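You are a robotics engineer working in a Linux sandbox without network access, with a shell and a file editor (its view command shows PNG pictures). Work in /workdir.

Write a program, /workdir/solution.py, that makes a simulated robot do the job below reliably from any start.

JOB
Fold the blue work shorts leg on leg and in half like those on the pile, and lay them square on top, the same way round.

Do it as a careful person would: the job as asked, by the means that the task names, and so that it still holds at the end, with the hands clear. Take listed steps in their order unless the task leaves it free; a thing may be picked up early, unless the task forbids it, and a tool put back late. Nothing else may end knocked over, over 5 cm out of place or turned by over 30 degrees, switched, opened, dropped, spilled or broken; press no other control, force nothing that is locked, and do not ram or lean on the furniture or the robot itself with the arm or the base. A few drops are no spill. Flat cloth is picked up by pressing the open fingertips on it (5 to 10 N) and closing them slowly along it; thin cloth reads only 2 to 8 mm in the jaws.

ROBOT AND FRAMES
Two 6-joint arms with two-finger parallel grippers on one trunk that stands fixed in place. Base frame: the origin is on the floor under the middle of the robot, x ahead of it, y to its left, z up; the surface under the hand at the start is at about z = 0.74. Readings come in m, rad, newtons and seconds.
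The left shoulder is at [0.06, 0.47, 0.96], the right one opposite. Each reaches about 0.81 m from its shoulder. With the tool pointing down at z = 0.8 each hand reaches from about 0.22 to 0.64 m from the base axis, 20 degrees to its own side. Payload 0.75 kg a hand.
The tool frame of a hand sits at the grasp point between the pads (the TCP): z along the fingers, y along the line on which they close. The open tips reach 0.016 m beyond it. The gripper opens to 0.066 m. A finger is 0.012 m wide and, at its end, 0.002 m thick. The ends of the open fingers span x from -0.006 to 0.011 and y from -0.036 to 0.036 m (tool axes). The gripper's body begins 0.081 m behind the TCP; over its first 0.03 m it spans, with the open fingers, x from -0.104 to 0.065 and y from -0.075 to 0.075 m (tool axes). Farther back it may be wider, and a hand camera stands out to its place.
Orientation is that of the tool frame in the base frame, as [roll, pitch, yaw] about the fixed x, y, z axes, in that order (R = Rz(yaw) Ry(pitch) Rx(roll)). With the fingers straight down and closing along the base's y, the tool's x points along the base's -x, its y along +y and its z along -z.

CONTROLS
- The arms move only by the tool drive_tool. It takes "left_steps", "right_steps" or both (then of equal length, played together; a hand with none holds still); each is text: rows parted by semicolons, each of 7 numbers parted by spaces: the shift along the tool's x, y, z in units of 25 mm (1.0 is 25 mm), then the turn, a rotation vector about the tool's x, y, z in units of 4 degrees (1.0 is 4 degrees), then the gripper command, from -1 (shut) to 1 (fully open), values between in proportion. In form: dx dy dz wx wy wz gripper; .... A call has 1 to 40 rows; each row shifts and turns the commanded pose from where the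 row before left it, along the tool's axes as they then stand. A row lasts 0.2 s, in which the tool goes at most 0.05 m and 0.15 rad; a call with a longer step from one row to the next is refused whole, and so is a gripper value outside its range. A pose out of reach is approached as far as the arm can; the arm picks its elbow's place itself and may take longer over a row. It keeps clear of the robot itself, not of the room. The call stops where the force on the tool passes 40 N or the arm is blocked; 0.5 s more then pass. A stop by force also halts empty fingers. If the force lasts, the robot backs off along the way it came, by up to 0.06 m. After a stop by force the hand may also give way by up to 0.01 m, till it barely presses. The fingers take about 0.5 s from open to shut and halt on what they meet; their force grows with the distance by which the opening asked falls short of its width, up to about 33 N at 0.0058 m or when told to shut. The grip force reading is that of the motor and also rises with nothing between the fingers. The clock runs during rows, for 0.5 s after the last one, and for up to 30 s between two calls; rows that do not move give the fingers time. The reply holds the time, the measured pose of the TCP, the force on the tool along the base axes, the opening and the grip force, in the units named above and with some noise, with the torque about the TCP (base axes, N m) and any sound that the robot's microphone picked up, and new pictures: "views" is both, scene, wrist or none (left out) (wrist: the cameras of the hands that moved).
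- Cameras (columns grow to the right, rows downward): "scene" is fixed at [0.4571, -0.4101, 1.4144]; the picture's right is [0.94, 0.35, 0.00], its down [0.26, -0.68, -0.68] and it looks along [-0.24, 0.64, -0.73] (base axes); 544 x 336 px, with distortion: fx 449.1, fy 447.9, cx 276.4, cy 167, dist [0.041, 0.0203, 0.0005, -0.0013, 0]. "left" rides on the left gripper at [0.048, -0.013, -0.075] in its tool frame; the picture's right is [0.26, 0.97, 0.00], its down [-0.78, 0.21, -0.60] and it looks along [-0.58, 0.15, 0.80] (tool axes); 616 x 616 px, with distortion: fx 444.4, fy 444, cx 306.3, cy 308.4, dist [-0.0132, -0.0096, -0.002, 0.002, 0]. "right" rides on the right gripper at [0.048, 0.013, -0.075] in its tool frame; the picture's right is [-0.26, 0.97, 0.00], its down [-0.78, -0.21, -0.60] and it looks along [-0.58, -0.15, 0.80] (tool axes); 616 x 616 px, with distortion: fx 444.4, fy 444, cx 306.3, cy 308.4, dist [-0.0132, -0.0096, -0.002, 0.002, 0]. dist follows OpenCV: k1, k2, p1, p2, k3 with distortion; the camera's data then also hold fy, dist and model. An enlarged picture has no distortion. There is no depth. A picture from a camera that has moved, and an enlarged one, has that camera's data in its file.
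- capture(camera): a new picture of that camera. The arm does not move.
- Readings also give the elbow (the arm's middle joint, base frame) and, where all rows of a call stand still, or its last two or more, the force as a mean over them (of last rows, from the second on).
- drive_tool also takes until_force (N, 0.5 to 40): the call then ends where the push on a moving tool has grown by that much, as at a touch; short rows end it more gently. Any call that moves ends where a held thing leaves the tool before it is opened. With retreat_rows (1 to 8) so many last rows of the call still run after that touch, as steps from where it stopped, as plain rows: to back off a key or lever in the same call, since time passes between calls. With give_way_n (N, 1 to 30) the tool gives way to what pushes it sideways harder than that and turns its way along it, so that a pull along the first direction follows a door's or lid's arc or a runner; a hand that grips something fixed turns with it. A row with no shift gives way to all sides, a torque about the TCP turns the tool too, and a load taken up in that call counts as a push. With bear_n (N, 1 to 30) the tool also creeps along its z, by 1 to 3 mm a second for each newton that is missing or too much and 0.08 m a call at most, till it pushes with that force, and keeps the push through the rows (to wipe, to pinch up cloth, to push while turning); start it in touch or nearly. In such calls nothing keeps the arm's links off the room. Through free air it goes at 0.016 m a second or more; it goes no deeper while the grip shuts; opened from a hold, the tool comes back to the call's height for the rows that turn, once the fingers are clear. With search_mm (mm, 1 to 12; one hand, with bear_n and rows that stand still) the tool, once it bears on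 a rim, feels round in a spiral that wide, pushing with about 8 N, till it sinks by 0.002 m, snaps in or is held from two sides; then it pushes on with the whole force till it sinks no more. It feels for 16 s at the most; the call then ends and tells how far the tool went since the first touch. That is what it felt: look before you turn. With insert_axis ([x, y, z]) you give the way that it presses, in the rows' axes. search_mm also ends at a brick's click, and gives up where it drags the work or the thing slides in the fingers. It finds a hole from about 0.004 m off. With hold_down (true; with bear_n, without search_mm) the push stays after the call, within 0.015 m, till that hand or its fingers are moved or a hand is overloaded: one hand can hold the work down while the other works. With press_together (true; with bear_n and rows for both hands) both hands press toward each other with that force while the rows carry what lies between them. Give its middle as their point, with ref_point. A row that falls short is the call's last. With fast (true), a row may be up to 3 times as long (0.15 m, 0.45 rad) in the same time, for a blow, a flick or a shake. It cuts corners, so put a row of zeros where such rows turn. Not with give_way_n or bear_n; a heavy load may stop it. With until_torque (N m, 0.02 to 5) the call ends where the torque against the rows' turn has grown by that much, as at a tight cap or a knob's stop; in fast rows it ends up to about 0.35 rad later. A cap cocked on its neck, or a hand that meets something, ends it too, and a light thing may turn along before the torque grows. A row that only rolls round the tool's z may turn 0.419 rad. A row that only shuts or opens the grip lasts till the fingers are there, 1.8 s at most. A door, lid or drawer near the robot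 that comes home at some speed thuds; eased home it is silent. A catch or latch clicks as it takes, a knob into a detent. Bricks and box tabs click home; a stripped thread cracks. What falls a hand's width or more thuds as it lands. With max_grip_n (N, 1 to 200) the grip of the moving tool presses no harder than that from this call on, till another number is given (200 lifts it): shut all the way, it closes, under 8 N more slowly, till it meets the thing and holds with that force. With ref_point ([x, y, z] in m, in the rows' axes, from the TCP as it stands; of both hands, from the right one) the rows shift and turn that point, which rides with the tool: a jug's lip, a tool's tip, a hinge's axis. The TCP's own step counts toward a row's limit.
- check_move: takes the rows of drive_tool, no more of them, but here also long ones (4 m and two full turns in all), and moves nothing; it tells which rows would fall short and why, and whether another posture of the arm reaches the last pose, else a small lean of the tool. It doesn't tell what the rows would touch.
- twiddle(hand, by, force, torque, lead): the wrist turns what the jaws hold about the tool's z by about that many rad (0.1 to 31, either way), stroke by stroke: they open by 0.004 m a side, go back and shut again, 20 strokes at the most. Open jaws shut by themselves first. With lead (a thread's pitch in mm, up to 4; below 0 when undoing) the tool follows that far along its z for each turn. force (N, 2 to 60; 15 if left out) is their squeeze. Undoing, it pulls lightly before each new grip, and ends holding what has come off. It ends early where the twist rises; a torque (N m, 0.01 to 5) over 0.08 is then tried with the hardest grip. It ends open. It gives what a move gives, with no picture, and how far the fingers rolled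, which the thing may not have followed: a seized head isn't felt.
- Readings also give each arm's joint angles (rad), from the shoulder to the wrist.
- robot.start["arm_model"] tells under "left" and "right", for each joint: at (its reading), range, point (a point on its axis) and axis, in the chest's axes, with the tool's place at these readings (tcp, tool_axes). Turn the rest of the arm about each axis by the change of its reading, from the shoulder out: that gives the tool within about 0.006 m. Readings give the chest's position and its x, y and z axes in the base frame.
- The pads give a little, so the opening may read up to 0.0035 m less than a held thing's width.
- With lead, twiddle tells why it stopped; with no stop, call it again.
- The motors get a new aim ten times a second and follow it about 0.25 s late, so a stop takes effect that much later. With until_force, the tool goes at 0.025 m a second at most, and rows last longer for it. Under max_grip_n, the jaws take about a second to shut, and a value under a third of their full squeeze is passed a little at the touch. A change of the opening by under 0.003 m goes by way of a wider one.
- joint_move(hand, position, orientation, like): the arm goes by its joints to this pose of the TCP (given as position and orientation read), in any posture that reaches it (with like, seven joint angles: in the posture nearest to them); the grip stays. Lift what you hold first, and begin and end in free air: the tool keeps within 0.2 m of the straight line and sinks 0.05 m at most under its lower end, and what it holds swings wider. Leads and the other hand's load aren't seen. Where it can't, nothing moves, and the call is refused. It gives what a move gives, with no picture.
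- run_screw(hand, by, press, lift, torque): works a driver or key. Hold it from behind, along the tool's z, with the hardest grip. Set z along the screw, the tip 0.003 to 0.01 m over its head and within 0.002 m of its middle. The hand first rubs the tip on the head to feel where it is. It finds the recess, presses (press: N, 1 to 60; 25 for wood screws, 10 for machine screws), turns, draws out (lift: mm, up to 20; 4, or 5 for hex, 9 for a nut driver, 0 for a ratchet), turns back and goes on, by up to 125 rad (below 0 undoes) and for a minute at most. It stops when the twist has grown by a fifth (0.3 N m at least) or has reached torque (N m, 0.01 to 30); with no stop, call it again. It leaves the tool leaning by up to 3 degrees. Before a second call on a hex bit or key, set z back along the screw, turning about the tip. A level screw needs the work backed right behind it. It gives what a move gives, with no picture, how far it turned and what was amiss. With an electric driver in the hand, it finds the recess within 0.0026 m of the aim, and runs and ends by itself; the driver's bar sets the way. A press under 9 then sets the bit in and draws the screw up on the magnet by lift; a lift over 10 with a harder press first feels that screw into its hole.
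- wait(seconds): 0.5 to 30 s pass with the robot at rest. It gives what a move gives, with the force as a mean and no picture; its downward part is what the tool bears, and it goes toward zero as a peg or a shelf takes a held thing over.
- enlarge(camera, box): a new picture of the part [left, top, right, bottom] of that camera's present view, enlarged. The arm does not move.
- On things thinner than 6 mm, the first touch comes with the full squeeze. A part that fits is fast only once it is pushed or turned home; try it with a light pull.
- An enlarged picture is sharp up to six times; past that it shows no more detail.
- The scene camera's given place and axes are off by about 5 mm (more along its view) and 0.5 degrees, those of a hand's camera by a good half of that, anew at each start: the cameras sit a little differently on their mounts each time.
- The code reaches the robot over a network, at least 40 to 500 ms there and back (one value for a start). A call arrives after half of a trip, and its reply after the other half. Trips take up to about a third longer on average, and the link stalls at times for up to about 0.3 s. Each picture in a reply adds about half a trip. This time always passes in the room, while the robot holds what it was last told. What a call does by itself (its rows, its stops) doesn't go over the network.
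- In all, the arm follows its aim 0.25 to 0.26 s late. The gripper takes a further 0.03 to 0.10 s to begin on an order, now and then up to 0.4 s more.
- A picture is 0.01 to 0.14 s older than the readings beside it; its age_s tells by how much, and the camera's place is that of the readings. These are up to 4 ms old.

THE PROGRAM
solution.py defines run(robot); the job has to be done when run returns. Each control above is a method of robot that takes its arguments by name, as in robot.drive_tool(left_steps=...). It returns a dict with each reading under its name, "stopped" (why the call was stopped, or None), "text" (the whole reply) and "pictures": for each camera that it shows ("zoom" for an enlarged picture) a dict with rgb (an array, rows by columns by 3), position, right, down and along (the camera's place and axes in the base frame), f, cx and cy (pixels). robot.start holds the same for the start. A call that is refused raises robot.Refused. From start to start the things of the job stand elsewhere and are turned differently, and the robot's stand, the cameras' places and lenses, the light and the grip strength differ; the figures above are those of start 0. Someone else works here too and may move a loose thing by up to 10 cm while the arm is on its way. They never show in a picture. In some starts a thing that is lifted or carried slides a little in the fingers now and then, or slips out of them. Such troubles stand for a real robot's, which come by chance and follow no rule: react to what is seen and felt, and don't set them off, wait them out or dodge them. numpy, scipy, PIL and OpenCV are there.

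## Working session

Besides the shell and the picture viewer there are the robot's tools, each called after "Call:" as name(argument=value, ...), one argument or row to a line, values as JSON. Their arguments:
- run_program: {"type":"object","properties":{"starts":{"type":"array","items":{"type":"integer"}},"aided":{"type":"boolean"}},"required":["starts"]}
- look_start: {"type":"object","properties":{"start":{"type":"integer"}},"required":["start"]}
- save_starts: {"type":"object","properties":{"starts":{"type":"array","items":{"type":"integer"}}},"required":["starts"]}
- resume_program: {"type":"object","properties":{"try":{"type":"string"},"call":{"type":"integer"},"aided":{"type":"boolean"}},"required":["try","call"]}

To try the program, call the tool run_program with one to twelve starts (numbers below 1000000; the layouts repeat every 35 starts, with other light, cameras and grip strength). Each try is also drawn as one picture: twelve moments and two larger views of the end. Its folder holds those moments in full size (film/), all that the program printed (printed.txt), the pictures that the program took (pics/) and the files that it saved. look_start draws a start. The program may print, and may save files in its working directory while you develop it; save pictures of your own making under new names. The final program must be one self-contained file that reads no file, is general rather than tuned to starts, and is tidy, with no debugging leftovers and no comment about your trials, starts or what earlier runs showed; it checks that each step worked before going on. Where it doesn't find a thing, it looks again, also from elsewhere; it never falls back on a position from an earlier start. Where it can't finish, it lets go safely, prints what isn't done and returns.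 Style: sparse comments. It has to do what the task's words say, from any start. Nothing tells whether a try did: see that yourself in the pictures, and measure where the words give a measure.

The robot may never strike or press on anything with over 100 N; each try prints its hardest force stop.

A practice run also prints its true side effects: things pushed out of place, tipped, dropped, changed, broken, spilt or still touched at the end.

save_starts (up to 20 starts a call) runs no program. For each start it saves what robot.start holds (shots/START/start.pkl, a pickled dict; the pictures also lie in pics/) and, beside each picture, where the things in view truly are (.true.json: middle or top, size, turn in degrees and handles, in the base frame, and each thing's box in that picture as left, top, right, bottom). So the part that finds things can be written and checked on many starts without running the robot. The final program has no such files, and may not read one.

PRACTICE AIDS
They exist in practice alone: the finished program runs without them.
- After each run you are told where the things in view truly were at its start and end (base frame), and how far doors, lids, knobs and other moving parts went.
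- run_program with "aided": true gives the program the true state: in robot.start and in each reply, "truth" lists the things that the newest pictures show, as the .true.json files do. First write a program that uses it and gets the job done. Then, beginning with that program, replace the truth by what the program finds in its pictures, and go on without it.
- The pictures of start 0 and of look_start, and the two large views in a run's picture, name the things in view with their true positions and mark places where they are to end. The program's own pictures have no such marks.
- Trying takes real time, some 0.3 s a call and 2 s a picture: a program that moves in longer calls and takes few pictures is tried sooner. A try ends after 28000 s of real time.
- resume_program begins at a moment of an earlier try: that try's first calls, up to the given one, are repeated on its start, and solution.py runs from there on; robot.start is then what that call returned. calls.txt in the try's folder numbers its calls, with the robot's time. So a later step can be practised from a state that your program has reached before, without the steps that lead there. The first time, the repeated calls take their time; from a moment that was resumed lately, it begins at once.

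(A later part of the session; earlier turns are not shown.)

```bash
cd /workdir; cat v2/c_rig.py v2/d_look.py
```

```text
class Rig:
    """Moves the fingertips to true poses, allowing for the errors that the pictures revealed."""

    def __init__(self, robot):
        self.robot = robot
        self.last = dict(robot.start)
        self.errors = {'scene': np.zeros(6), 'left': np.zeros(12), 'right': np.zeros(12)}
        self.sent = {h: read_pose(self.last, h) for h in HANDS}
        self.opening = {h: 0.066 if self.width(h) > 0.05 else 0.0 for h in HANDS}
        self.shades = {name: shade_of(picture) for name, picture in robot.start['pictures'].items()}
        self.pictured = robot.start

    def width(self, hand):
        return self.last[hand + '_width']

    def holds(self, hand):
        return self.opening[hand] == 0 and 0.0008 < self.width(hand) < 0.03

    def correct(self, hand, pose):
        axes, shifts = levers(hand, *pose)
        e = self.errors[hand][6:]
        return pose[0] + e @ shifts, turn(e @ axes) @ pose[1]

    def command(self, hand, pose):
        guess = pose
        for _ in range(2):
            p, R = self.correct(hand, guess)
            guess = guess[0] + pose[0] - p, turn(rotvec(pose[1] @ R.T @ guess[1]))
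        return guess

    def at(self, hand):
        return self.correct(hand, read_pose(self.last, hand))

    def goal(self, hand):
        return self.correct(hand, self.sent[hand])

    def room(self, hand, tip, R):
        return arm(hand, *self.command(hand, (np.asarray(tip, float), R)))[2]

    def lean(self, hand, tip, R, toward=None, most=1.45, need=0.07):
        """The pose tipped as little as brings it within reach."""
        tip = np.asarray(tip, float)
        toward = heading(hand, tip) if toward is None else toward
        best = (-np.inf, R)
        for tilt in sorted(np.arange(-0.72, most, 0.03), key=abs):
            Q = swing(tilt, toward) @ R
            best = max(best, (self.room(hand, tip, Q), Q), key=lambda b: b[0])
            if best[0] >= need:
                break
        if best[0] < 0.02: say('LOW ROOM', hand, tip, round(best[0], 3))  #DBG
        return tip, best[1]

    def views(self, names=None, pile=False):
        return [View(name, self.pictured, self.shades[name], pile)
                for name in self.pictured['pictures'] if names is None or name in names]

    def play(self, paths, openings=None, **options):
        """Sends commanded poses row by row; tells whether all of them ran."""
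        rows, poses = {h: [] for h in paths}, {h: [] for h in paths}
        for i in range(len(next(iter(paths.values())))):
            pairs = {h: (self.sent[h], path[i]) for h, path in paths.items()}
            count = max(strides(a, b, 0.049, 0.147) for a, b in pairs.values())
            for h, (a, b) in pairs.items():
                if openings and h in openings:
                    self.opening[h] = openings[h][i]
                for k in range(count):
                    (p0, R0), (p, R) = between(a, b, k / count), between(a, b, (k + 1) / count)
                    shift = R0.T @ (p - p0 - TIP * (R[:, 2] - R0[:, 2])) / 0.025
                    grip = np.clip(self.opening[h] / 0.033 - 1, -1, 1)
                    rows[h].append(' '.join(f'{v:.4f}' for v in (*shift, *np.degrees(rotvec(R0.T @ R)) / 4, grip)))
                    poses[h].append((p, R))
                self.sent[h] = b
        count = len(next(iter(rows.values())))
        for first in range(0, count, 40):
            steps = {h + '_steps': '; '.join(rows[h][first:first + 40]) for h in paths}
            reply = self.robot.drive_tool(**steps, **(options if first + 40 >= count else {}))
            self.last.update(reply)
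            if reply.get('pictures'):
                self.pictured = reply
            note(self, reply, paths)  #DBG
            short = re.search(r'(left|right) hand out of reach.*?row (\d+).*?short by (\d+\.\d+)', reply['text'])
            if short and not reply['stopped']:
                self.sent.update({h: poses[h][first + int(short[2]) - 1] for h in paths})
                if float(short[3]) > 0.015:
                    self.sent[short[1]] = read_pose(reply, short[1])
                return False
            if reply['stopped'] or 'reach' in reply['text']:
                self.sent.update({h: read_pose(reply, h) for h in paths})
                return False
        return True

    def go(self, ways, step=0.045, openings=None, rest=0, holding=(), **options):
        """Takes each hand through its list of poses, both in step; breaks off if a holding hand loses the cloth."""
        ways = {h: list(way) for h, way in ways.items()}
        for _ in range(3):
            paths, leg = {h: [] for h in ways}, []
            now = {h: self.goal(h) for h in ways}
            for k in range(max(map(len, ways.values()))):
                to = {h: way[min(k, len(way) - 1)] for h, way in ways.items()}
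                count = max(strides(now[h], to[h], step, 0.13) for h in ways)
                leg += [k] * count
                for h in ways:
                    poses = [self.lean(h, *between(now[h], to[h], (i + 1) / count), need=0.04) for i in range(count)]
                    paths[h] += [self.command(h, pose) for pose in poses]
                now = to
            done = self.play({h: path + path[-1:] * rest for h, path in paths.items()},
                             {h: [w] * (len(leg) + rest) for h, w in (openings or {}).items()}, **options)
            if not all(map(self.holds, holding)):
                raise Slipped('the shorts slipped from the fingers')
            if done:
                return True
            if 'force' in str(self.last['stopped']):
                break
            reached = np.argmin(sum(np.linalg.norm([p - self.sent[h][0] for p, _ in paths[h]], axis=1) for h in ways))
            ways = {h: way[min(leg[reached] + 1, len(way) - 1):] for h, way in ways.items()}
        return False

    def rebase(self, hand):
        """Takes up the level gap between where the hand was sent and where it came to rest."""
        p, R = self.sent[hand]
        self.sent[hand] = (np.r_[read_pose(self.last, hand)[0][:2], p[2]], R)

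    def hover(self, grips, heights, **options):
        self.go({h: [g.pose(z) for z in heights] for h, g in grips.items()}, openings={h: g.opening for h, g in grips.items()}, **options)

    def bearing_on(self, grip, share, force):
        tip, R = pressed(grip.hand, *grip.pose(-0.002, share), force)
        return self.command(grip.hand, (tip - 0.005 * (share > 0) * (2 * grip.sweep - 1) * grip.outward, R))

    def pinch(self, grips, lift=0.035, **options):
        """From a hover: presses the fingertips on the cloth, closes them and lifts a little."""
        for h in grips:
            self.rebase(h)
        force = {h: g.force for h, g in grips.items()}
        loads = (0, 0, 0.5, 1, 1)
        for _ in range(6):
            begun = {h: np.clip(1 - self.width(h) / g.opening, 0, 1) * (self.width(h) < g.opening - 0.004) for h, g in grips.items()}
            if self.play({h: [self.bearing_on(g, begun[h], load * force[h]) for load in loads] for h, g in grips.items()},
                         {h: [g.width(begun[h])] * len(loads) for h, g in grips.items()}):
                say('   pressed', {h: (((self.at(h)[0] - g.pose(0)[0]) * 1000).round().tolist(), self.last[h + '_force'][2]) for h, g in grips.items()})  #DBG
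                if not any(begun.values()):
                    for h, g in grips.items():
                        force[h] += np.clip(0.7 * (g.force - self.last[h + '_force'][2]), -4, 5)
                count = int(np.ceil(max(map(self.width, grips)) / 0.008))
                shares = {h: np.r_[np.linspace(begun[h], 1, count + 1), 1, 1] for h in grips}
                if self.play({h: [self.bearing_on(g, s, force[h]) for s in shares[h]] for h, g in grips.items()},
                             {h: [g.width(s) for s in shares[h]] for h, g in grips.items()}):
                    break
            if 'force' in str(self.last['stopped']):
                force = {h: 0.75 * f for h, f in force.items()}
            else:
                loads = (1, 1)
        say('   closed', {h: (((self.at(h)[0] - g.pose(0, 1)[0]) * 1000).round().tolist(), self.last[h + '_force'][2], self.width(h)) for h, g in grips.items()})  #DBG
        self.opening.update(dict.fromkeys(grips, 0.0))
        self.play({h: [self.bearing_on(g, 1, 0.3 * force[h])] + [self.command(h, g.pose(z, 1)) for z in np.arange(0.005, lift + 0.01, 0.015)]
                   for h, g in grips.items()}, **options)
        say('   lifted', {h: self.width(h) for h in grips})  #DBG
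        return all(map(self.holds, grips))

    def release(self, hands, opening=0.03, rise=0.07, back=(0, 0, 0), **options):
        self.play({h: [self.sent[h]] * 2 for h in hands}, {h: [opening] * 2 for h in hands})
        self.go({h: [(self.goal(h)[0] + back, self.goal(h)[1]), (self.goal(h)[0] + back + UP * rise, self.goal(h)[1])] for h in hands}, step=0.03, **options)


class Grip:
    """A pinch at the point uv of the cloth; the finger on the side of normal covers the share sweep of the opening."""

    def __init__(self, rig, hand, frame, uv, normal, opening, force, sweep=1.0, level=TABLE, tilt=0.0):
        self.hand, self.opening, self.force, self.sweep = hand, opening, force, sweep
        self.uv = np.asarray(uv, float)
        self.tip = np.r_[place(frame, uv), level]
        near = heading(hand, self.tip)
        best = (-np.inf,)
        for skew, lean in product((0, -0.15, 0.15, -0.3, 0.3), sorted(np.arange(-0.6, 0.87, 0.03), key=lambda t: abs(t - tilt))):
            outward = frame[2] + bearing(normal) + skew
            self.outward = np.r_[unit(outward), 0.0]
            self.R = tool(near + wrap(2 * (outward + np.pi / 2 - near)) / 2, lean)
            room = min(rig.room(hand, *end) for end in (pressed(hand, *self.pose(0), force + 5), self.pose(0.05, 1)))
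            if room > best[0]:
                best = (room, self.outward, self.R)
            if room > 0.06:
                break
        self.room, self.outward, self.R = best
        say('GRIP', hand, self.tip, round(self.room, 3), 'skew', skew, 'tilt', round(np.degrees(np.arccos(-self.R[2, 2]))), 'force', force)  #DBG

    def width(self, share):
        return (1 - share) * self.opening

    def pose(self, height, share=0.0):
        lowest = self.R[:, 0] * (0.0025 - 0.0085 * np.clip(4 * self.R[2, 0], -1, 1))
        return self.tip + self.outward * (self.sweep - 0.5) * self.width(share) - lowest + UP * height, self.R

def outlook(rig, x, y, z, yaw, tilt, middle=0.0):
    """Both hands look at the table from mirrored poses."""
    ways = {h: [rig.lean(h, (x, middle + s * y, z), tool(s * yaw, tilt))] for h, s in zip(HANDS, (1, -1))}
    rig.go(ways, openings=dict.fromkeys(HANDS, 0.066), rest=1, views='wrist')
    return rig.views()


def look_down(rig, hand, spot, pile=False):
    """Looks at a spot past the hand's fingers, from as nearly above it as the arms allow."""
    out = heading(hand, spot)
    height, least = (0.47, 0.06) if hand == 'right' else (0.42, max(0.06, -0.08 - spot[1]))
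    for back in np.arange(min(least, np.linalg.norm(spot - SHOULDER[hand][:2]) - 0.25), 1.0, 0.02):
        R = tool(out, np.arctan2(back, height) - 0.3)
        tip = np.r_[spot - back * unit(out), TABLE + height] + R @ [-0.048, 0, 0.091]
        if rig.room(hand, tip, R) > 0.07:
            break
    rig.go({hand: [(tip, R)]}, openings={hand: 0.066}, rest=1, views='wrist')
    return rig.views(pile=pile)


def survey(rig):
    """Finds the flat shorts, and from them the errors of the arms and cameras."""
    views = rig.views()
    for attempt in range(3):
        for x, y, z, yaw, tilt in ((0.36, 0.2, 1.08, -0.7, -0.25), (0.5, 0.15, 1.02, 0.0, -0.35),
                                   (0.33, 0.3, 1.05, -1.4, 0.0), (0.3, 0.16, 0.92, -0.5, 0.3)):
            views += outlook(rig, x, y, z + 0.03 * attempt, yaw, tilt)
        pose, errors = calibrate(views, search(plan_view(views, rig.errors), FLAT, np.arange(-0.6, 0.61, 0.1)))
        covered = agreement(plan_view(views, errors), FLAT, pose)[0]
        worst = max(agreement(plan_view([v], errors), FLAT, pose, 0.01)[1] for v in views if v.name in HANDS)
        say('SURVEY', pose, covered, worst, np.degrees(errors['left'][6:]).round(1), np.degrees(errors['right'][6:]).round(1))  #DBG
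        if covered > 0.18 and worst < 0.0015:
            rig.errors = errors
            KEEP['shades'] = rig.shades  #DBG
            return pose
        views = []
    raise GiveUp('the flat shorts were not found')


def find_pile(rig):
    views, guess = [], SHOULDER['right'][:2] + [0.35, -0.05]
    for step in ((-0.05, 0), (-0.05, 0), (0, -0.12), (0, 0.1), (0.1, 0)):
        views = views[-2:] + look_down(rig, 'right', guess + step, pile=True)
        plan = plan_view(views, rig.errors, PILE_EDGE)
        pile, length = refine(views, rig.errors, PILE, search(plan, PILE, np.arange(-0.8, 0.81, 0.1)), PILE_EDGE)
        covered, bare, _ = agreement(plan, PILE, pile)
        say('PILE', pile, length, covered, bare)  #DBG
        if bare < 0.002 and covered > 0.03:
            if length > 0.7:
                return pile
            guess = pile[:2]
    raise GiveUp('the pile was not found')


def pile_moved(rig, pile):
    plan = plan_view(look_down(rig, 'left', pile[:2], pile=True), rig.errors, PILE_EDGE)
    rig.go({'left': [rig.lean('left', (0.35, 0.2, 1.05), tool(-0.7))]})
    say('CHECK', agreement(plan, PILE, pile, 0.025) * 1e4)  #DBG
    return agreement(plan, PILE, pile, 0.025)[1] > 0.0012


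def locate(rig, outline, near):
    """Looks for the shorts in this shape: their pose, and the area that is amiss with it."""
    for attempt in range(2):
        x, y = place(near, (outline.min(0) + outline.max(0)) / 2)
        x, y, rise = np.clip(x, 0.34, 0.5), np.clip(y, -0.22, 0.15), 0.05 * attempt
        views = (outlook(rig, x - 0.11, 0.195, 1.07 + rise, -0.8, -0.22, y + 0.015)
                 + outlook(rig, x + 0.015, 0.145, 1.03 + rise, 0.0, -0.35, y + 0.04))
        plan = plan_view(views, rig.errors, TABLE + 0.003)
        near, length = refine(views, rig.errors, outline, search(plan, outline, near[2] + np.arange(-0.3, 0.31, 0.1)))
        covered, bare, beyond = agreement(plan, outline, near)
        say('LOCATE', len(outline), near, length, np.array([covered, bare, beyond]) * 1e4)  #DBG
        if covered + bare > 0.7 * cv2.contourArea(outline.astype('f4')):
            return near, bare + beyond
    raise GiveUp('the shorts were lost from sight')


def approach(rig, grips, outline, pose, height):
    """Brings the open hands over their grips, unless the cloth proves to have moved."""
    rig.hover(grips, (0.12,), rest=1, views='wrist')
    _, bare, beyond = agreement(plan_view(rig.views(), rig.errors, TABLE + 0.005), outline, pose, 0.03)
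    say('APPROACH', bare * 1e4, beyond * 1e4)  #DBG
    if bare > 0.002:
        return False
    rig.hover(grips, (height,))
    return True
```

```bash
cd /workdir; cat v2/e_job.py
```

```text
def in_turn(*stations):
    return {h: [station[h] for station in stations] for h in stations[0]}


def let_go(rig):
    """Lowers what is still held, opens the hands and lifts them clear."""
    def level(hand, z):
        tip, R = rig.goal(hand)
        return [rig.lean(hand, np.r_[tip[:2], z(tip[2])], R)]

    held = [h for h in HANDS if rig.holds(h)]
    if held:
        rig.go({h: level(h, lambda z: min(z, PILE_TOP + 0.03)) for h in held}, 0.02)
    rig.release(HANDS, 0.05, 0.03)
    rig.go({h: level(h, lambda z: max(z, TABLE + 0.2)) for h in HANDS})


def side_point(u, side, bite):
    """A point this far inside a side seam of the flat shorts, and the way out from it."""
    behind, width, ahead = np.interp((u - 0.02, u, u + 0.02), HALF[9:0:-1, 0], HALF[9:0:-1, 1])
    normal = unit(np.arctan2(0.04 * side, behind - ahead))
    return np.array([u, side * width]) - bite * normal, normal


def shift(rig, pose, extra):
    """Draws the flat shorts to where the right hand reaches the left hem. The left hand keeps its hold."""
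    end = np.array([0.525, min(-0.133, pose[1] - 0.01), 0.03])
    way = within([0, 0, pose[2]], end[:2] - pose[:2])
    u = np.clip(0.1 * way[0] / max(-way[1], 0.01), -0.15, 0.13)
    grips = {'right': Grip(rig, 'right', pose, *side_point(u, -1, 0.04), 0.054, 10),
             'left': Grip(rig, 'left', pose, *side_point(0.12, 1, 0.025 + extra), 0.04 + 2 * extra, 10)}
    if not (approach(rig, grips, FLAT, pose, 0.025) and rig.pinch(grips, 0.02)):
        raise Slipped('the side seams were missed')

    def at(share, z):
        frame = pose + (end - pose) * share
        return {h: rig.lean(h, np.r_[place(frame, g.uv), z if h == 'right' else TABLE + 0.02], g.R) for h, g in grips.items()}

    forced(rig, 'shift', in_turn(at(0.1, TABLE + 0.08), at(0.6, TABLE + 0.08)))  #DBG
    rig.go(in_turn(at(0.1, TABLE + 0.08), at(1, TABLE + 0.08), at(1, TABLE + 0.05)), 0.025, holding=HANDS)
    rig.release(['right'])
    return end, grips['left']


def take_hem(rig, pose, attempt):
    """Looks at the left leg and pinches its outer hem corner with the right hand."""
    for x, z in ((0.31, 1.0), (0.33, 1.08)):
        rig.go({'right': [rig.lean('right', (x, -0.06, z), tool(1.4, -0.1))]}, openings={'right': 0.066}, rest=1, views='wrist')
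        seen, length = refine(rig.views(), rig.errors, FLAT, pose, keep=lambda uv: (uv[:, 1] > 0) & (uv[:, 0] < 0))
        say('AFTER SHIFT', seen, length, place(seen, (-0.24, 0.317)))  #DBG
        if length > 0.25:
            grip = Grip(rig, 'right', seen, (-0.215 + 0.006 * attempt, 0.306 - 0.007 * attempt), unit(np.pi + 0.12), 0.04 + 0.008 * attempt, 9)
            rig.hover({'right': grip}, (0.1, 0.025))
            if rig.pinch({'right': grip}, 0.02):
                return seen, grip
            rig.release(['right'], 0.04)
            return seen, None
    raise GiveUp('the left hem was not found')


def fold(rig, pose, waist):
    """Raises the left half, draws the shorts back within reach, and lays that half on the other."""
    for attempt in range(3):
        pose, hem = take_hem(rig, pose, attempt)
        if hem:
            break
    else:
        raise GiveUp('the left hem could not be picked up')
    grips = {'left': waist, 'right': hem}
    span = np.linalg.norm(waist.uv - hem.uv) + 0.006

    def at(frame, shape, tilt=None):
        tips = []
        for grip, stretch in ((waist, 1.02), (hem, 0.96)):
            v, z = shape(grip.uv[1])
            tips.append(np.r_[place(frame, (grip.uv[0], v if v > 0 else v * stretch)), TABLE + 0.012 + z])
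        left, right = tips
        for _ in range(8):
            gap = (span / np.linalg.norm(left - right) - 1) * (left - right) * [0.5, 0.5, 0]
            left += gap
            right -= gap
            right[0] = max(right[0], 0.205)
            dx, _, dz = right - SHOULDER['right']
            right[1] = min(right[1], SHOULDER['right'][1] + np.sqrt(0.76 ** 2 - dx ** 2 - dz ** 2))
            while np.linalg.norm((left - SHOULDER['left'])[:2]) > 0.738:
                left[:2] += 0.002 * unit(frame[2] + np.pi / 2)
        return {'left': rig.lean('left', left, turn(UP * (frame[2] - pose[2])) @ waist.R),
                'right': rig.lean('right', right, hem.R if tilt is None else tool(np.pi / 2 + frame[2], tilt))}

    def hang(a, extra=0.0):
        return lambda s: (a * np.arcsinh((s + extra) / a) - extra, np.hypot(a, s + extra) - a)

    def arc(q):
        return lambda s: (-q * s, s * np.interp(q, (0, 0.12, 0.2, 0.45, 0.72, 0.88, 1), (0.96, 0.84, 0.78, 0.58, 0.36, 0.19, 0.02)))

    back = np.array([0.43, 0.19, 0.15])
    forced(rig, 'fold', in_turn(at(pose, hang(0.6)), at(pose, hang(0.15)), at(0.6 * pose + 0.4 * back, hang(0.085, 0.15))))  #DBG
    rig.go(in_turn(at(pose, hang(0.6)), at(pose, hang(0.15)), at(0.6 * pose + 0.4 * back, hang(0.085, 0.15)), at(back, hang(0.085, 0.15))),
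           0.025, holding=HANDS)
    # The lower leg lags and swings while it is drawn back.
    frame = back + [-0.015, -0.02, 0.2]
    rig.go(in_turn(at(frame, hang(0.05, 0.05)), at(frame, arc(0)), at(frame, arc(0.12)), at(frame, arc(0.2))), 0.03, holding=HANDS)
    frame[2] += 0.05
    rig.go(in_turn(at(frame, arc(0.45), 0.1), at(frame, arc(0.72), -0.35)), 0.03, views='wrist')
    say('TOP', frame, {h: rig.width(h) for h in HANDS})  #DBG
    frame, _ = refine(rig.views(), rig.errors, STRIP, frame, keep=lambda uv: uv[:, 1] < -0.06)
    say('LATE', frame)  #DBG
    rig.go(in_turn(at(frame, arc(0.88), 0.2), at(frame, arc(1), 0.5)), 0.025)
    say('PLACED', {h: (within(frame, rig.at(h)[0][:2]), grips[h].uv, rig.width(h)) for h in HANDS})  #DBG
    rig.release(['right'], 0.05, back=np.r_[-0.022 * unit(frame[2]), 0])
    rig.release(['left'])
    return frame


def find_strip(rig, near):
    strip, amiss = locate(rig, FOLDED, near)
    mark('strip', strip, 2)  #DBG
    if amiss > 0.008:
        raise GiveUp('the legs do not lie on each other')
    return strip


def leg_on_leg(rig, pose):
    for attempt in range(4):
        try:
            return find_strip(rig, fold(rig, *shift(rig, pose, 0.003 * attempt)))
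        except Slipped:
            let_go(rig)
            pose, amiss = locate(rig, FLAT, pose)
            if amiss > 0.01:
                raise GiveUp('the shorts slipped and no longer lie flat')
    raise GiveUp('the shorts could not be picked up')


def on_top(pile):
    return np.r_[place(pile, ON_PILE), pile[2]]


def tow_path(pose, uv, target, wall):
    """The path for the held point uv that trails the shorts most gently into the target: its cost, points and their angles."""
    a, b = place(pose, uv), place(target, uv)
    t = np.linspace(0, 1, 25)[:, None]
    bends = np.array(list(product(np.linspace(-2, 2, 13), np.linspace(-2.5, 2.5, 31), np.linspace(0, 1.5, 4))))
    across = bends[:, :1, None] * t * (1 - t) ** 2 + bends[:, 1:2, None] * t * t * (1 - t)
    paths = a + (b - a) * (t + bends[:, 2:, None] * t * t * (1 - t)) + across * (b - a)[::-1] * [1, -1]
    angles, cost = [np.full(len(paths), pose[2])], 0
    for step, point in zip(np.diff(paths, axis=1).swapaxes(0, 1), paths.swapaxes(0, 1)[1:]):
        steer, length = bearing(step.T) - angles[-1] - bearing(uv - DRAG), np.linalg.norm(step, axis=1)
        angles.append(angles[-1] + length * np.sin(steer) / TRAIL)
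        far = point[:, 0] + ((BUNDLE - uv) @ (unit(angles[-1]) * [[1], [-1]])).max(0)
        cost += length * (4 + (wrap(steer) / 0.25) ** 2 + 3000 * (np.maximum(far - wall, 0) + np.maximum(min(b[0], 0.26) - point[:, 0], 0)))
    cost += ((angles[-1] - target[2]) / 0.06) ** 2
    best = cost.argmin()
    return cost[best], paths[best], np.array(angles)[:, best]


def lay_site(pile, wall):
    """Where to lay the halved shorts: clear of the pile, in reach of both hands, and best for drawing them onto it."""
    outline, sites = place(pile, PILE), []
    for angle, x in product(np.arange(0.0, 0.75, 0.1), np.arange(0.28, 0.58, 0.03)):
        for y in np.arange(-0.2, 0.25, 0.02):
            site = np.array([x, y, angle])
            laid = place(site, BUNDLE - (0.015, 0))
            reach = [np.linalg.norm(place(site, [end, end + (0.24, 0)]) - SHOULDER[h][:2], axis=1) for h, end in zip(HANDS, ENDS)]
            if (np.max(reach, 0) < (0.71, 0.75)).all() and min(offset(laid, outline)[0].min(), offset(outline, laid)[0].min()) > 0.03:
                if laid[:, 0].max() < wall - 0.02:
                    sites.append((tow_path(site, ENDS[1], on_top(pile), wall)[0], *site))
                break
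    if not sites:
        raise GiveUp('there is no room to halve the shorts beside the pile')
    return np.array(min(sites)[1:])


def lift_by_middle(rig, strip):
    """Pinches both ends of the crease, on the right through both legs, and lifts till the halves hang together."""
    def grips_for(hands, attempt):
        return {h: Grip(rig, h, strip, (crease, v + 0.008 * attempt * inward), (1, 0), 0.066, 15 + 2 * attempt, 0.5, tilt=0.3)
                for h, v, inward in zip(HANDS, ENDS[:, 1], (-1, 1)) if h in hands}

    for _ in range(3):
        for crease in CREASE - np.array([0, 0.012, 0.024]):
            grips = fresh = grips_for(HANDS, 0)
            if grips['right'].room > 0.03:
                break
        if approach(rig, grips, FOLDED, strip, 0.035):
            break
        strip = find_strip(rig, strip)
    else:
        raise GiveUp('the shorts do not lie where they were seen')
    for attempt in range(1, 5):
        held = rig.pinch(fresh, 0.065)
        one_leg = attempt < 3 and rig.width('right') < 0.0038
        if held and not one_leg:
            with suppress(Slipped):
                forced(rig, 'hang', {h: [rig.lean(h, g.tip + UP * V.get('z', 0.12), g.R)] for h, g in grips.items()})  #DBG
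                rig.go({h: [rig.lean(h, g.tip + UP * HANG, g.R)] for h, g in grips.items()}, 0.025, holding=HANDS)
                return strip, grips
        missed = [h for h in HANDS if not rig.holds(h) or (h == 'right' and one_leg)]
        rig.go({h: [g.pose(0.02, 1)] for h, g in grips.items()}, 0.02)
        rig.release(missed, 0.066, 0.06)
        fresh = grips_for(missed, attempt)
        grips = {**grips, **fresh}
        rig.hover(fresh, (0.08, 0.035))
    raise GiveUp('the shorts could not be picked up by the middle')


def halve(rig, strip, site):
    """Lays the hanging shorts on the site, legs first. The right hand keeps its hold, which is returned."""
    strip, grips = lift_by_middle(rig, strip)

    def at(u, z):
        return {h: rig.lean(h, np.r_[place(site, (u, g.uv[1])), TABLE + z], turn(UP * (site[2] - strip[2])) @ g.R) for h, g in grips.items()}

    rig.go(in_turn(at(0.253, HANG), at(0.253, 0.25)), 0.025, rest=2)
    rig.go(in_turn(at(0.193, 0.185), at(0.118, 0.12), at(0.033, 0.05), at(ENDS[0, 0], 0.024)), 0.02)
    rig.release(['left'])
    say('LAID', site)  #DBG
    views = look_down(rig, 'left', place(site, (0.12, -0.1)))
    pose, _ = refine(views, rig.errors, BUNDLE, site, TABLE + 0.02, lambda uv: uv[:, 1] > -0.15)
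    covered, bare, beyond = agreement(plan_view(views, rig.errors, TABLE + 0.012), BUNDLE, pose, 0.025)
    say('SEEN', pose - site, np.array([covered, bare, beyond]) * 1e4, rig.width('right'))  #DBG
    mark('bundle', site, 1)  #DBG
    if bare + beyond > 0.012:
        raise GiveUp('the shorts did not fold neatly in half')
    return np.array([ENDS[1, 0], grips['right'].uv[1]]), turn(-UP * strip[2]) @ grips['right'].R


def take_corner(rig, pose, pile):
    """Finds the halved shorts and pinches the right end of their crease, with both fingers on one level if it can."""
    def pile_gaps(v, opening):
        return offset(place(pose, [(0.028, v), (0.028 - opening, v)]), place(pile, PILE))[0]

    z = TABLE + 0.02
    for attempt in range(3):
        views = [view for step in ((-0.1, 0.08 * attempt), (0, -0.08)) for view in look_down(rig, 'right', place(pose, CENTRE + step))]
        seen = search(plan_view(views, rig.errors, z), BUNDLE, pose[2] + np.arange(-0.6, 0.61, 0.1))
        seen, length = refine(views, rig.errors, BUNDLE, seen, z)
        say('CORNER', seen, length)  #DBG
        if length > 0.4:
            pose = seen
            v, opening = max(product((-0.24, -0.26, -0.215, -0.19), (0.06, 0.048)),
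                             key=lambda c: min(max(pile_gaps(*c).min(), -pile_gaps(*c).max()), 0.02))
            level = PILE_TOP if pile_gaps(v, opening).min() < 0.005 else TABLE
            grip = Grip(rig, 'right', pose, (0.028 + 0.005 * attempt, v), (-1, 0), opening, 9, level=level)
            rig.hover({'right': grip}, (0.1, 0.035))
            if rig.pinch({'right': grip}, 0.03):
                return pose, grip.uv - (0.008, 0.018), turn(-UP * pose[2]) @ grip.R
            rig.release(['right'], 0.06)
    raise GiveUp('the halved shorts could not be picked up again')


def tow(rig, pose, uv, R, pile, wall):
    """Draws the halved shorts onto the pile by the right end of their crease."""
    def at(point, z, angle):
        return rig.lean('right', np.r_[point, z], swing(np.interp(point[0], (0.24, 0.34), (0.35, 0)), np.pi) @ turn(UP * angle) @ R)

    target = on_top(pile)
    for _ in range(3):
        _, path, angles = tow_path(pose, uv, target, wall)
        say('TOW', path[0], path[-1], 'expect', np.r_[path[-1] - place([0, 0, angles[-1]], uv), angles[-1]], 'target', target)  #DBG
        with suppress(Slipped):
            if V.get('drop'):  #DBG
                rig.go({'right': [at(path[i], TABLE + 0.07, angles[i]) for i in range(3, V.pop('drop'), 3)]}, 0.025, holding=['right'])  #DBG
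                rig.release(['right'], rise=0.0); raise Slipped  #DBG
            rig.go({'right': [at(path[i], TABLE + 0.07, angles[i]) for i in range(3, len(path), 3)]}, 0.025, rest=1, holding=['right'])
            rig.go({'right': [at(path[-1], PILE_TOP + 0.02, target[2])]}, 0.02)
        i = np.linalg.norm(path - rig.at('right')[0][:2], axis=1).argmin()
        say('TOWED', within(target, rig.at('right')[0][:2]) - uv)  #DBG
        rig.release(['right'])
        if np.linalg.norm(path[i] - path[-1]) < 0.03:
            return
        pose, uv, R = take_corner(rig, np.r_[path[i] - place([0, 0, angles[i]], uv), angles[i]], pile)
    raise GiveUp('the halved shorts could not be drawn onto the pile')


def halve_and_stack(rig, strip, wall):
    pile = find_pile(rig)
    pose = lay_site(pile, wall)
    say('LAY AT', pose, 'pile', pile)  #DBG
    uv, R = halve(rig, strip, pose)
    if pile_moved(rig, pile) or V.get('moved'):
        rig.release(['right'])
        pile = find_pile(rig)
        pose, uv, R = take_corner(rig, pose, pile)
    tow(rig, pose, uv, R, pile, wall)
    return pile


def inspect(rig, pile):
    target, z = on_top(pile), PILE_TOP + 0.012
    views = [view for step in ((-0.1, 0), (0, 0.1), (0, -0.1)) for view in look_down(rig, 'right', place(target, CENTRE + step))]
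    mark('target', target, 3); KEEP['target'] = target; KEEP['on'] = ON_PILE  #DBG
    pose, length = refine(views, rig.errors, BUNDLE, target, z, lambda uv: uv[:, 1] > -0.22)
    covered, bare, beyond = agreement(plan_view(views, rig.errors, z), BUNDLE, pose, 0.02)
    KEEP['final'] = pose  #DBG
    off, turned = np.linalg.norm(place(pose, CENTRE) - place(target, CENTRE)), np.degrees(pose[2] - target[2])
    say('FINAL', within(target, place(pose, CENTRE)) - CENTRE, round(turned, 1), length, np.array([covered, bare, beyond]) * 1e4)  #DBG
    if covered < 0.05 or bare + beyond > 0.005 or off > 0.035 or abs(turned) > 12:
        raise GiveUp(f'the shorts do not lie neat and square on the pile ({off * 100:.1f} cm off, turned {turned:.0f} degrees)')
    print(f'Done: the shorts lie on the pile, {off * 100:.1f} cm off and turned {turned:.0f} degrees.')


def run(robot):
    rig = Rig(robot)
    variant(robot)  #DBG
    try:
        flat = survey(rig)
        strip = leg_on_leg(rig, flat)
        inspect(rig, halve_and_stack(rig, strip, wall=flat[0] + WALL))
    except (GiveUp, robot.Refused) as trouble:
        print('Not done:', trouble)
        say('NOT DONE', repr(trouble))  #DBG
        let_go(rig)
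    finally: dump()  #DBG
```

Call:
run_program(
  starts=[30,32,34,0,33,18,1,23],
  aided=true,
)

```text
start 30: the program ran to its end; ended at 158 s after 57 calls; force stops 0; side effects: none; picture: runs/025_start30/film.png
truly, at the start (base frame, m): blue work shorts middle [0.468, 0.04, 0.743]
truly, at the end (base frame, m): blue work shorts middle [0.444, -0.492, 0.783]; folded work shorts middle [0.47, -0.505, 0.764], turned -74.0 degrees; folded work shorts middle [0.45, -0.501, 0.748], turned -77.0 degrees
Done: the shorts lie on the pile, 3.4 cm off and turned 5 degrees.

start 32: the program ran to its end; ended at 170 s after 64 calls; force stops 0; side effects: none; picture: runs/025_start32/film.png
truly, at the start (base frame, m): blue work shorts middle [0.418, -0.01, 0.743]; folded work shorts middle [0.433, -0.54, 0.764], turned -99.0 degrees; folded work shorts middle [0.417, -0.53, 0.748], turned -101.0 degrees
truly, at the end (base frame, m): blue work shorts middle [0.394, -0.52, 0.784]; folded work shorts middle [0.433, -0.54, 0.764], turned -99.0 degrees; folded work shorts middle [0.417, -0.53, 0.748], turned -101.0 degrees
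Done: the shorts lie on the pile, 1.8 cm off and turned -7 degrees.

start 34: the program ran to its end; ended at 203 s after 77 calls; force stops 0; side effects: none; picture: runs/025_start34/film.png
truly, at the start (base frame, m): blue work shorts middle [0.418, -0.06, 0.743]; folded work shorts middle [0.375, -0.577, 0.764], turned -96.0 degrees; folded work shorts middle [0.357, -0.57, 0.748], turned -99.0 degrees
truly, at the end (base frame, m): blue work shorts middle [0.349, -0.575, 0.789]; folded work shorts middle [0.375, -0.578, 0.764], turned -96.0 degrees; folded work shorts middle [0.357, -0.57, 0.748], turned -99.0 degrees
Not done: the shorts do not lie neat and square on the pile (3.3 cm off, turned 9 degrees)

start 0: the program ran to its end; ended at 174 s after 69 calls; force stops 0; side effects: none; picture: runs/025_start0/film.png
truly, at the start (base frame, m): blue work shorts middle [0.418, -0.01, 0.743]
truly, at the end (base frame, m): blue work shorts middle [0.477, -0.453, 0.78]; folded work shorts middle [0.453, -0.537, 0.764], turned -107.0 degrees; folded work shorts middle [0.444, -0.522, 0.748], turned -109.0 degrees
Not done: the shorts do not lie neat and square on the pile (6.3 cm off, turned -9 degrees)

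start 33: the program ran to its end; ended at 152 s after 59 calls; force stops 0; side effects: none; picture: runs/025_start33/film.png
truly, at the start (base frame, m): blue work shorts middle [0.418, -0.01, 0.743]
truly, at the end (base frame, m): blue work shorts middle [0.421, -0.511, 0.783]; folded work shorts middle [0.428, -0.506, 0.764], turned -89.0 degrees; folded work shorts middle [0.409, -0.51, 0.748], turned -92.0 degrees
Done: the shorts lie on the pile, 2.3 cm off and turned 6 degrees.

start 18: the program ran to its end; ended at 167 s after 61 calls; force stops 0; side effects: none; picture: runs/025_start18/film.png
truly, at the start (base frame, m): blue work shorts middle [0.418, -0.06, 0.743]
truly, at the end (base frame, m): blue work shorts middle [0.46, -0.629, 0.782]; folded work shorts middle [0.459, -0.628, 0.764], turned -103.0 degrees; folded work shorts middle [0.446, -0.616, 0.748], turned -106.0 degrees
Done: the shorts lie on the pile, 1.5 cm off and turned 5 degrees.

start 1: the program ran to its end; ended at 173 s after 60 calls; force stops 0; side effects: none; picture: runs/025_start1/film.png
truly, at the start (base frame, m): blue work shorts middle [0.418, -0.01, 0.743]; folded work shorts middle [0.427, -0.535, 0.764], turned -100.0 degrees; folded work shorts middle [0.412, -0.525, 0.748], turned -103.0 degrees
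truly, at the end (base frame, m): blue work shorts middle [0.428, -0.503, 0.781]; folded work shorts middle [0.427, -0.535, 0.764], turned -100.0 degrees; folded work shorts middle [0.412, -0.525, 0.748], turned -103.0 degrees
Not done: the shorts do not lie neat and square on the pile (1.9 cm off, turned 17 degrees)

start 23: the program ran to its end; ended at 177 s after 72 calls; force stops 0; side effects: none; picture: runs/025_start23/film.png
truly, at the start (base frame, m): blue work shorts middle [0.418, -0.01, 0.743]
truly, at the end (base frame, m): blue work shorts middle [0.376, -0.567, 0.783]; folded work shorts middle [0.379, -0.58, 0.764], turned -98.0 degrees; folded work shorts middle [0.362, -0.571, 0.748], turned -101.0 degrees
Done: the shorts lie on the pile, 1.3 cm off and turned 3 degrees.
```

```bash
cd /workdir; for s in 30 32 34 0 33 18 1 23; do echo "== $s"; grep -E "FORCED|lifted|SEEN|CHECK|TOW|CORNER|FINAL|NOT DONE|!!|LAY AT" runs/025_start$s/log.txt | cut -c1-200; done; COLS=4 python3 dev/zoom.py 025 target
```

```text
== 30
   lifted {'right': 0.0022, 'left': 0.0023}
   lifted {'right': 0.001}
LAY AT [ 0.4  -0.02  0.4 ] pile [ 0.463 -0.51   0.274]
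   lifted {'left': 0.0067, 'right': 0.0081}
FORCED hang left
   lifted {'left': 0.007}
SEEN [-0.022 -0.012  0.247] [548.25  47.25  37.75] 0.0072
CHECK [622.   0.   0.]
TOW [ 0.507 -0.241] [ 0.39  -0.619] expect [ 0.309 -0.387  0.286] target [ 0.311 -0.386  0.274]
TOWED [0.001 0.008]
FINAL [-0.019  0.029] 5.5 0.46 [640.5   17.75   5.  ]
== 32
   lifted {'right': 0.0021, 'left': 0.002}
   lifted {'right': 0.0023}
LAY AT [ 0.4  -0.08  0.5 ] pile [ 0.442 -0.537 -0.137]
   lifted {'left': 0.0073, 'right': 0.0033}
   lifted {'right': 0.0068}
FORCED hang right
   lifted {'right': 0.0107}
SEEN [-0.014  0.03  -0.141] [568.5  15.5   3.5] 0.0099
CHECK [599.5   0.    0. ]
TOW [ 0.521 -0.275] [ 0.334 -0.592] expect [ 0.345 -0.363 -0.105] target [ 0.353 -0.363 -0.137]
TOWED [-0.003  0.004]
FINAL [-0.015  0.011] -7.4 0.46 [629.    26.75   8.75]
== 34
   lifted {'right': 0.0032, 'left': 0.0004}
   lifted {'right': 0.0029, 'left': 0.0024}
   !! right hand out of reach, approached as far as the arm can: row 6 (row 6: joint 2 at its end (1 is at the shoulder); short by 0.005 m and 0.0 rad)
   lifted {'right': 0.0022}
LAY AT [ 0.4  -0.08  0.5 ] pile [ 0.372 -0.579 -0.111]
   !! stopped in row 6 (left hand): the held thing left the tool; the commanded pose is now the measured one
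   !! stopped in row 3 (right hand): the held thing left the tool; the commanded pose is now the measured one
   lifted {'left': 0.0083, 'right': 0.0072}
FORCED hang left
   lifted {'left': 0.0018}
SEEN [ 0.015  0.031 -0.246] [491.5   46.     9.75] 0.0069
CHECK [691.25   0.     0.  ]
TOW [ 0.529 -0.289] [ 0.264 -0.653] expect [ 0.276 -0.408 -0.103] target [ 0.278 -0.408 -0.111]
TOWED [0.004 0.005]
FINAL [-0.005  0.033] 8.6 0.3 [521.  85.  22.]
NOT DONE GiveUp('the shorts do not lie neat and square on the pile (3.3 cm off, turned 9 degrees)')
== 0
   lifted {'right': 0.002, 'left': 0.0023}
   lifted {'right': 0.0019}
LAY AT [ 0.4  -0.08  0.5 ] pile [ 0.464 -0.529 -0.278]
   !! stopped in row 7 (left hand): the held thing left the tool; the commanded pose is now the measured one
   lifted {'left': 0.0069, 'right': 0.0072}
FORCED hang right
   lifted {'right': 0.0027}
   lifted {'right': 0.0082}
SEEN [-0.045  0.024  0.169] [548.    54.    10.75] 0.0069
CHECK [626.75   0.     0.  ]
TOW [ 0.521 -0.275] [ 0.35  -0.569] expect [ 0.396 -0.344 -0.258] target [ 0.4   -0.345 -0.278]
TOWED [-0.002  0.001]
FINAL [0.006 0.063] -8.6 0.44 [568.5   62.    39.75]
NOT DONE GiveUp('the shorts do not lie neat and square on the pile (6.3 cm off, turned -9 degrees)')
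== 33
   lifted {'right': 0.0025, 'left': 0.0025}
   lifted {'right': 0.0021}
LAY AT [ 0.4  -0.06  0.5 ] pile [ 0.427 -0.51   0.017]
   lifted {'left': 0.0064, 'right': 0.0077}
SEEN [-0.017  0.011 -0.013] [615.5   0.    0. ] 0.0065
CHECK [677.   0.   0.]
TOW [ 0.529 -0.269] [ 0.33  -0.596] expect [ 0.31  -0.352  0.028] target [ 0.312 -0.352  0.017]
TOWED [0.196 0.271]
CORNER [ 0.365 -0.146  0.633] 0.8200000000000001
   lifted {'right': 0.0077}
TOW [ 0.505 -0.302] [ 0.336 -0.559] expect [ 0.307 -0.352  0.041] target [ 0.312 -0.352  0.017]
TOWED [ 0.    -0.001]
FINAL [-0.011 -0.02 ] 6.1 0.56 [641.     0.5    0.75]
== 18
   lifted {'right': 0.0028, 'left': 0.0031}
   lifted {'right': 0.0019}
LAY AT [ 0.37 -0.12  0.7 ] pile [ 0.458 -0.629 -0.225]
   !! stopped in row 5 (left hand): the held thing left the tool; the commanded pose is now the measured one
   lifted {'left': 0.0128, 'right': 0.0088}
SEEN [-0.01   0.002  0.012] [643.5   0.    0. ] 0.0069
CHECK [681.75   0.     0.  ]
TOW [ 0.538 -0.299] [ 0.343 -0.689] expect [ 0.38  -0.447 -0.206] target [ 0.385 -0.448 -0.225]
TOWED [0.185 0.286]
CORNER [ 0.383 -0.342  0.925] 1.24
   lifted {'right': 0.0083}
TOW [ 0.561 -0.451] [ 0.358 -0.655] expect [ 0.379 -0.447 -0.198] target [ 0.385 -0.448 -0.225]
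TOWED [ 0.001 -0.001]
FINAL [-0.001 -0.015] 4.7 0.78 [638.25   1.25   1.25]
== 1
   lifted {'right': 0.0021, 'left': 0.0023}
   lifted {'right': 0.0022}
LAY AT [ 0.4  -0.08  0.5 ] pile [ 0.428 -0.536 -0.175]
   lifted {'left': 0.0067, 'right': 0.004}
SEEN [-0.02  -0.001  0.062] [634.25   0.     0.5 ] 0.0046
CHECK [664.   0.   0.]
CORNER [ 0.386 -0.08   0.455] 1.08
   lifted {'right': 0.002}
TOW [ 0.517 -0.303] [ 0.32  -0.617] expect [ 0.337 -0.358 -0.145] target [ 0.345 -0.359 -0.175]
TOWED [0.003 0.002]
FINAL [-0.006  0.018] 17.3 0.52 [666.25   0.5    0.25]
NOT DONE GiveUp('the shorts do not lie neat and square on the pile (1.9 cm off, turned 17 degrees)')
== 23
   lifted {'right': 0.0024, 'left': 0.0022}
FORCED shift right
   lifted {'right': 0.0026, 'left': 0.0024}
   lifted {'right': 0.002}
LAY AT [ 0.4  -0.08  0.5 ] pile [ 0.368 -0.584 -0.152]
   lifted {'left': 0.009, 'right': 0.0075}
SEEN [-0.007  0.012  0.03 ] [615.25   0.25   0.  ] 0.0059
CHECK [675.5   0.    0. ]
TOW [ 0.529 -0.289] [ 0.257 -0.653] expect [ 0.279 -0.408 -0.144] target [ 0.281 -0.408 -0.152]
TOWED [0.185 0.201]
CORNER [ 0.327 -0.296  0.576] 0.92
   lifted {'right': 0.0072}
TOW [ 0.485 -0.502] [ 0.262 -0.667] expect [ 0.279 -0.408 -0.145] target [ 0.281 -0.408 -0.152]
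TOWED [0.002 0.002]
FINAL [-0.013 -0.   ] 3.1 0.56 [655.25   0.     3.75]
```

View /workdir/pics/m.png

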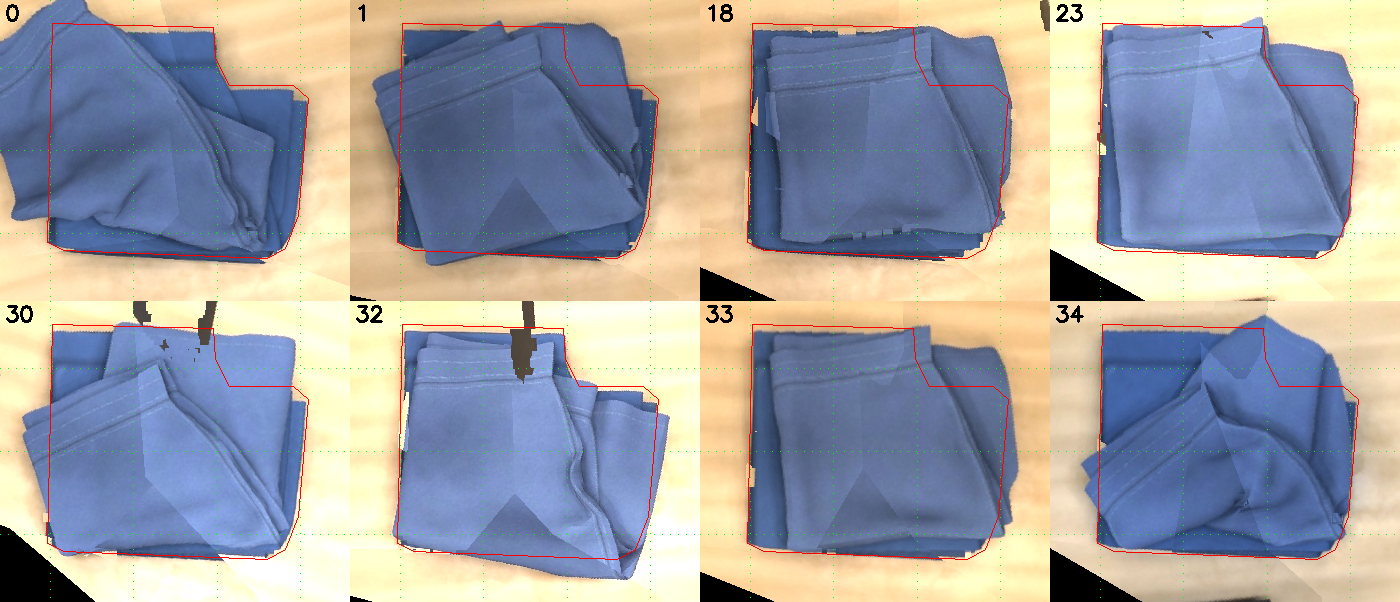

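Call:
run_program(
  starts=[739,741,742,744,745,746,753,754,755,756,757,758],
)

```text
start 739: the program ran to its end; ended at 142 s after 52 calls; force stops 0; side effects: none; picture: runs/026_start739/film.png
truly, at the start (base frame, m): blue work shorts middle [0.418, -0.01, 0.743]
truly, at the end (base frame, m): blue work shorts middle [0.367, -0.52, 0.783]; folded work shorts middle [0.38, -0.532, 0.764], turned -73.0 degrees; folded work shorts middle [0.359, -0.528, 0.748], turned -75.0 degrees
Done: the shorts lie on the pile, 1.5 cm off and turned 3 degrees.

start 741: the program ran to its end; ended at 139 s after 48 calls; force stops 0; side effects: none; picture: runs/026_start741/film.png
truly, at the start (base frame, m): blue work shorts middle [0.418, 0.09, 0.743]
truly, at the end (base frame, m): blue work shorts middle [0.384, -0.436, 0.783]; folded work shorts middle [0.405, -0.454, 0.764], turned -93.0 degrees; folded work shorts middle [0.384, -0.45, 0.748], turned -96.0 degrees
Done: the shorts lie on the pile, 1.2 cm off and turned 4 degrees.

start 742: the program ran to its end; ended at 125 s after 50 calls; force stops 0; side effects: none; picture: runs/026_start742/film.png
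truly, at the start (base frame, m): blue work shorts middle [0.468, 0.04, 0.743]; folded work shorts middle [0.431, -0.457, 0.764], turned -88.0 degrees; folded work shorts middle [0.411, -0.459, 0.748], turned -91.0 degrees
truly, at the end (base frame, m): blue work shorts middle [0.426, -0.448, 0.783]; folded work shorts middle [0.431, -0.457, 0.764], turned -88.0 degrees; folded work shorts middle [0.411, -0.459, 0.748], turned -91.0 degrees
Done: the shorts lie on the pile, 0.2 cm off and turned 0 degrees.

start 744: the program ran to its end; ended at 134 s after 50 calls; force stops 0; side effects: none; picture: runs/026_start744/film.png
truly, at the start (base frame, m): blue work shorts middle [0.418, 0.09, 0.743]
truly, at the end (base frame, m): blue work shorts middle [0.337, -0.421, 0.783]; folded work shorts middle [0.343, -0.44, 0.764], turned -85.0 degrees; folded work shorts middle [0.325, -0.44, 0.748], turned -87.0 degrees
Done: the shorts lie on the pile, 1.0 cm off and turned -0 degrees.

start 745: the program ran to its end; ended at 127 s after 50 calls; force stops 0; side effects: none; picture: runs/026_start745/film.png
truly, at the start (base frame, m): blue work shorts middle [0.418, -0.01, 0.743]; folded work shorts middle [0.419, -0.563, 0.764], turned -78.0 degrees; folded work shorts middle [0.402, -0.56, 0.748], turned -80.0 degrees
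truly, at the end (base frame, m): blue work shorts middle [0.407, -0.545, 0.782]; folded work shorts middle [0.419, -0.563, 0.764], turned -78.0 degrees; folded work shorts middle [0.402, -0.56, 0.748], turned -80.0 degrees
Done: the shorts lie on the pile, 1.9 cm off and turned 2 degrees.

start 746: the program ran to its end; ended at 139 s after 48 calls; force stops 0; side effects: none; picture: runs/026_start746/film.png
truly, at the start (base frame, m): blue work shorts middle [0.418, -0.06, 0.743]; folded work shorts middle [0.35, -0.556, 0.764], turned -87.0 degrees; folded work shorts middle [0.33, -0.558, 0.748], turned -90.0 degrees
truly, at the end (base frame, m): blue work shorts middle [0.339, -0.542, 0.783]; folded work shorts middle [0.35, -0.556, 0.764], turned -87.0 degrees; folded work shorts middle [0.33, -0.558, 0.748], turned -90.0 degrees
Done: the shorts lie on the pile, 1.7 cm off and turned 2 degrees.

start 753: the program ran to its end; ended at 134 s after 50 calls; force stops 0; side effects: none; picture: runs/026_start753/film.png
truly, at the start (base frame, m): blue work shorts middle [0.418, -0.06, 0.743]
truly, at the end (base frame, m): blue work shorts middle [0.464, -0.621, 0.782]; folded work shorts middle [0.459, -0.628, 0.764], turned -103.0 degrees; folded work shorts middle [0.446, -0.616, 0.748], turned -106.0 degrees
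Done: the shorts lie on the pile, 0.5 cm off and turned -3 degrees.

start 754: the program ran to its end; ended at 139 s after 48 calls; force stops 0; side effects: none; picture: runs/026_start754/film.png
truly, at the start (base frame, m): blue work shorts middle [0.434, 0.055, 0.743]
truly, at the end (base frame, m): blue work shorts middle [0.419, -0.543, 0.783]; folded work shorts middle [0.425, -0.558, 0.764], turned -96.0 degrees; folded work shorts middle [0.407, -0.55, 0.748], turned -99.0 degrees
Done: the shorts lie on the pile, 1.6 cm off and turned 0 degrees.

start 755: the program ran to its end; ended at 158 s after 50 calls; force stops 0; side effects: none; picture: runs/026_start755/film.png
truly, at the start (base frame, m): blue work shorts middle [0.418, 0.09, 0.743]
truly, at the end (base frame, m): blue work shorts middle [0.341, -0.443, 0.783]; folded work shorts middle [0.353, -0.455, 0.764], turned -92.0 degrees; folded work shorts middle [0.333, -0.454, 0.748], turned -95.0 degrees
Done: the shorts lie on the pile, 1.1 cm off and turned 3 degrees.

start 756: the program ran to its end; ended at 154 s after 50 calls; force stops 0; side effects: none; picture: runs/026_start756/film.png
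truly, at the start (base frame, m): blue work shorts middle [0.418, -0.01, 0.743]
truly, at the end (base frame, m): blue work shorts middle [0.34, -0.567, 0.784]; folded work shorts middle [0.364, -0.574, 0.764], turned -73.0 degrees; folded work shorts middle [0.343, -0.57, 0.748], turned -76.0 degrees
Done: the shorts lie on the pile, 2.5 cm off and turned 4 degrees.

start 757: the program ran to its end; ended at 136 s after 50 calls; force stops 0; side effects: none; picture: runs/026_start757/film.png
truly, at the start (base frame, m): blue work shorts middle [0.418, -0.01, 0.743]
truly, at the end (base frame, m): blue work shorts middle [0.406, -0.573, 0.783]; folded work shorts middle [0.412, -0.585, 0.764], turned -96.0 degrees; folded work shorts middle [0.394, -0.577, 0.748], turned -99.0 degrees
Done: the shorts lie on the pile, 1.1 cm off and turned -0 degrees.

start 758: the program ran to its end; ended at 140 s after 50 calls; force stops 0; side effects: none; picture: runs/026_start758/film.png
truly, at the start (base frame, m): blue work shorts middle [0.418, -0.01, 0.743]
truly, at the end (base frame, m): blue work shorts middle [0.378, -0.567, 0.782]; folded work shorts middle [0.379, -0.58, 0.764], turned -98.0 degrees; folded work shorts middle [0.362, -0.571, 0.748], turned -101.0 degrees
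Done: the shorts lie on the pile, 0.4 cm off and turned 0 degrees.
```

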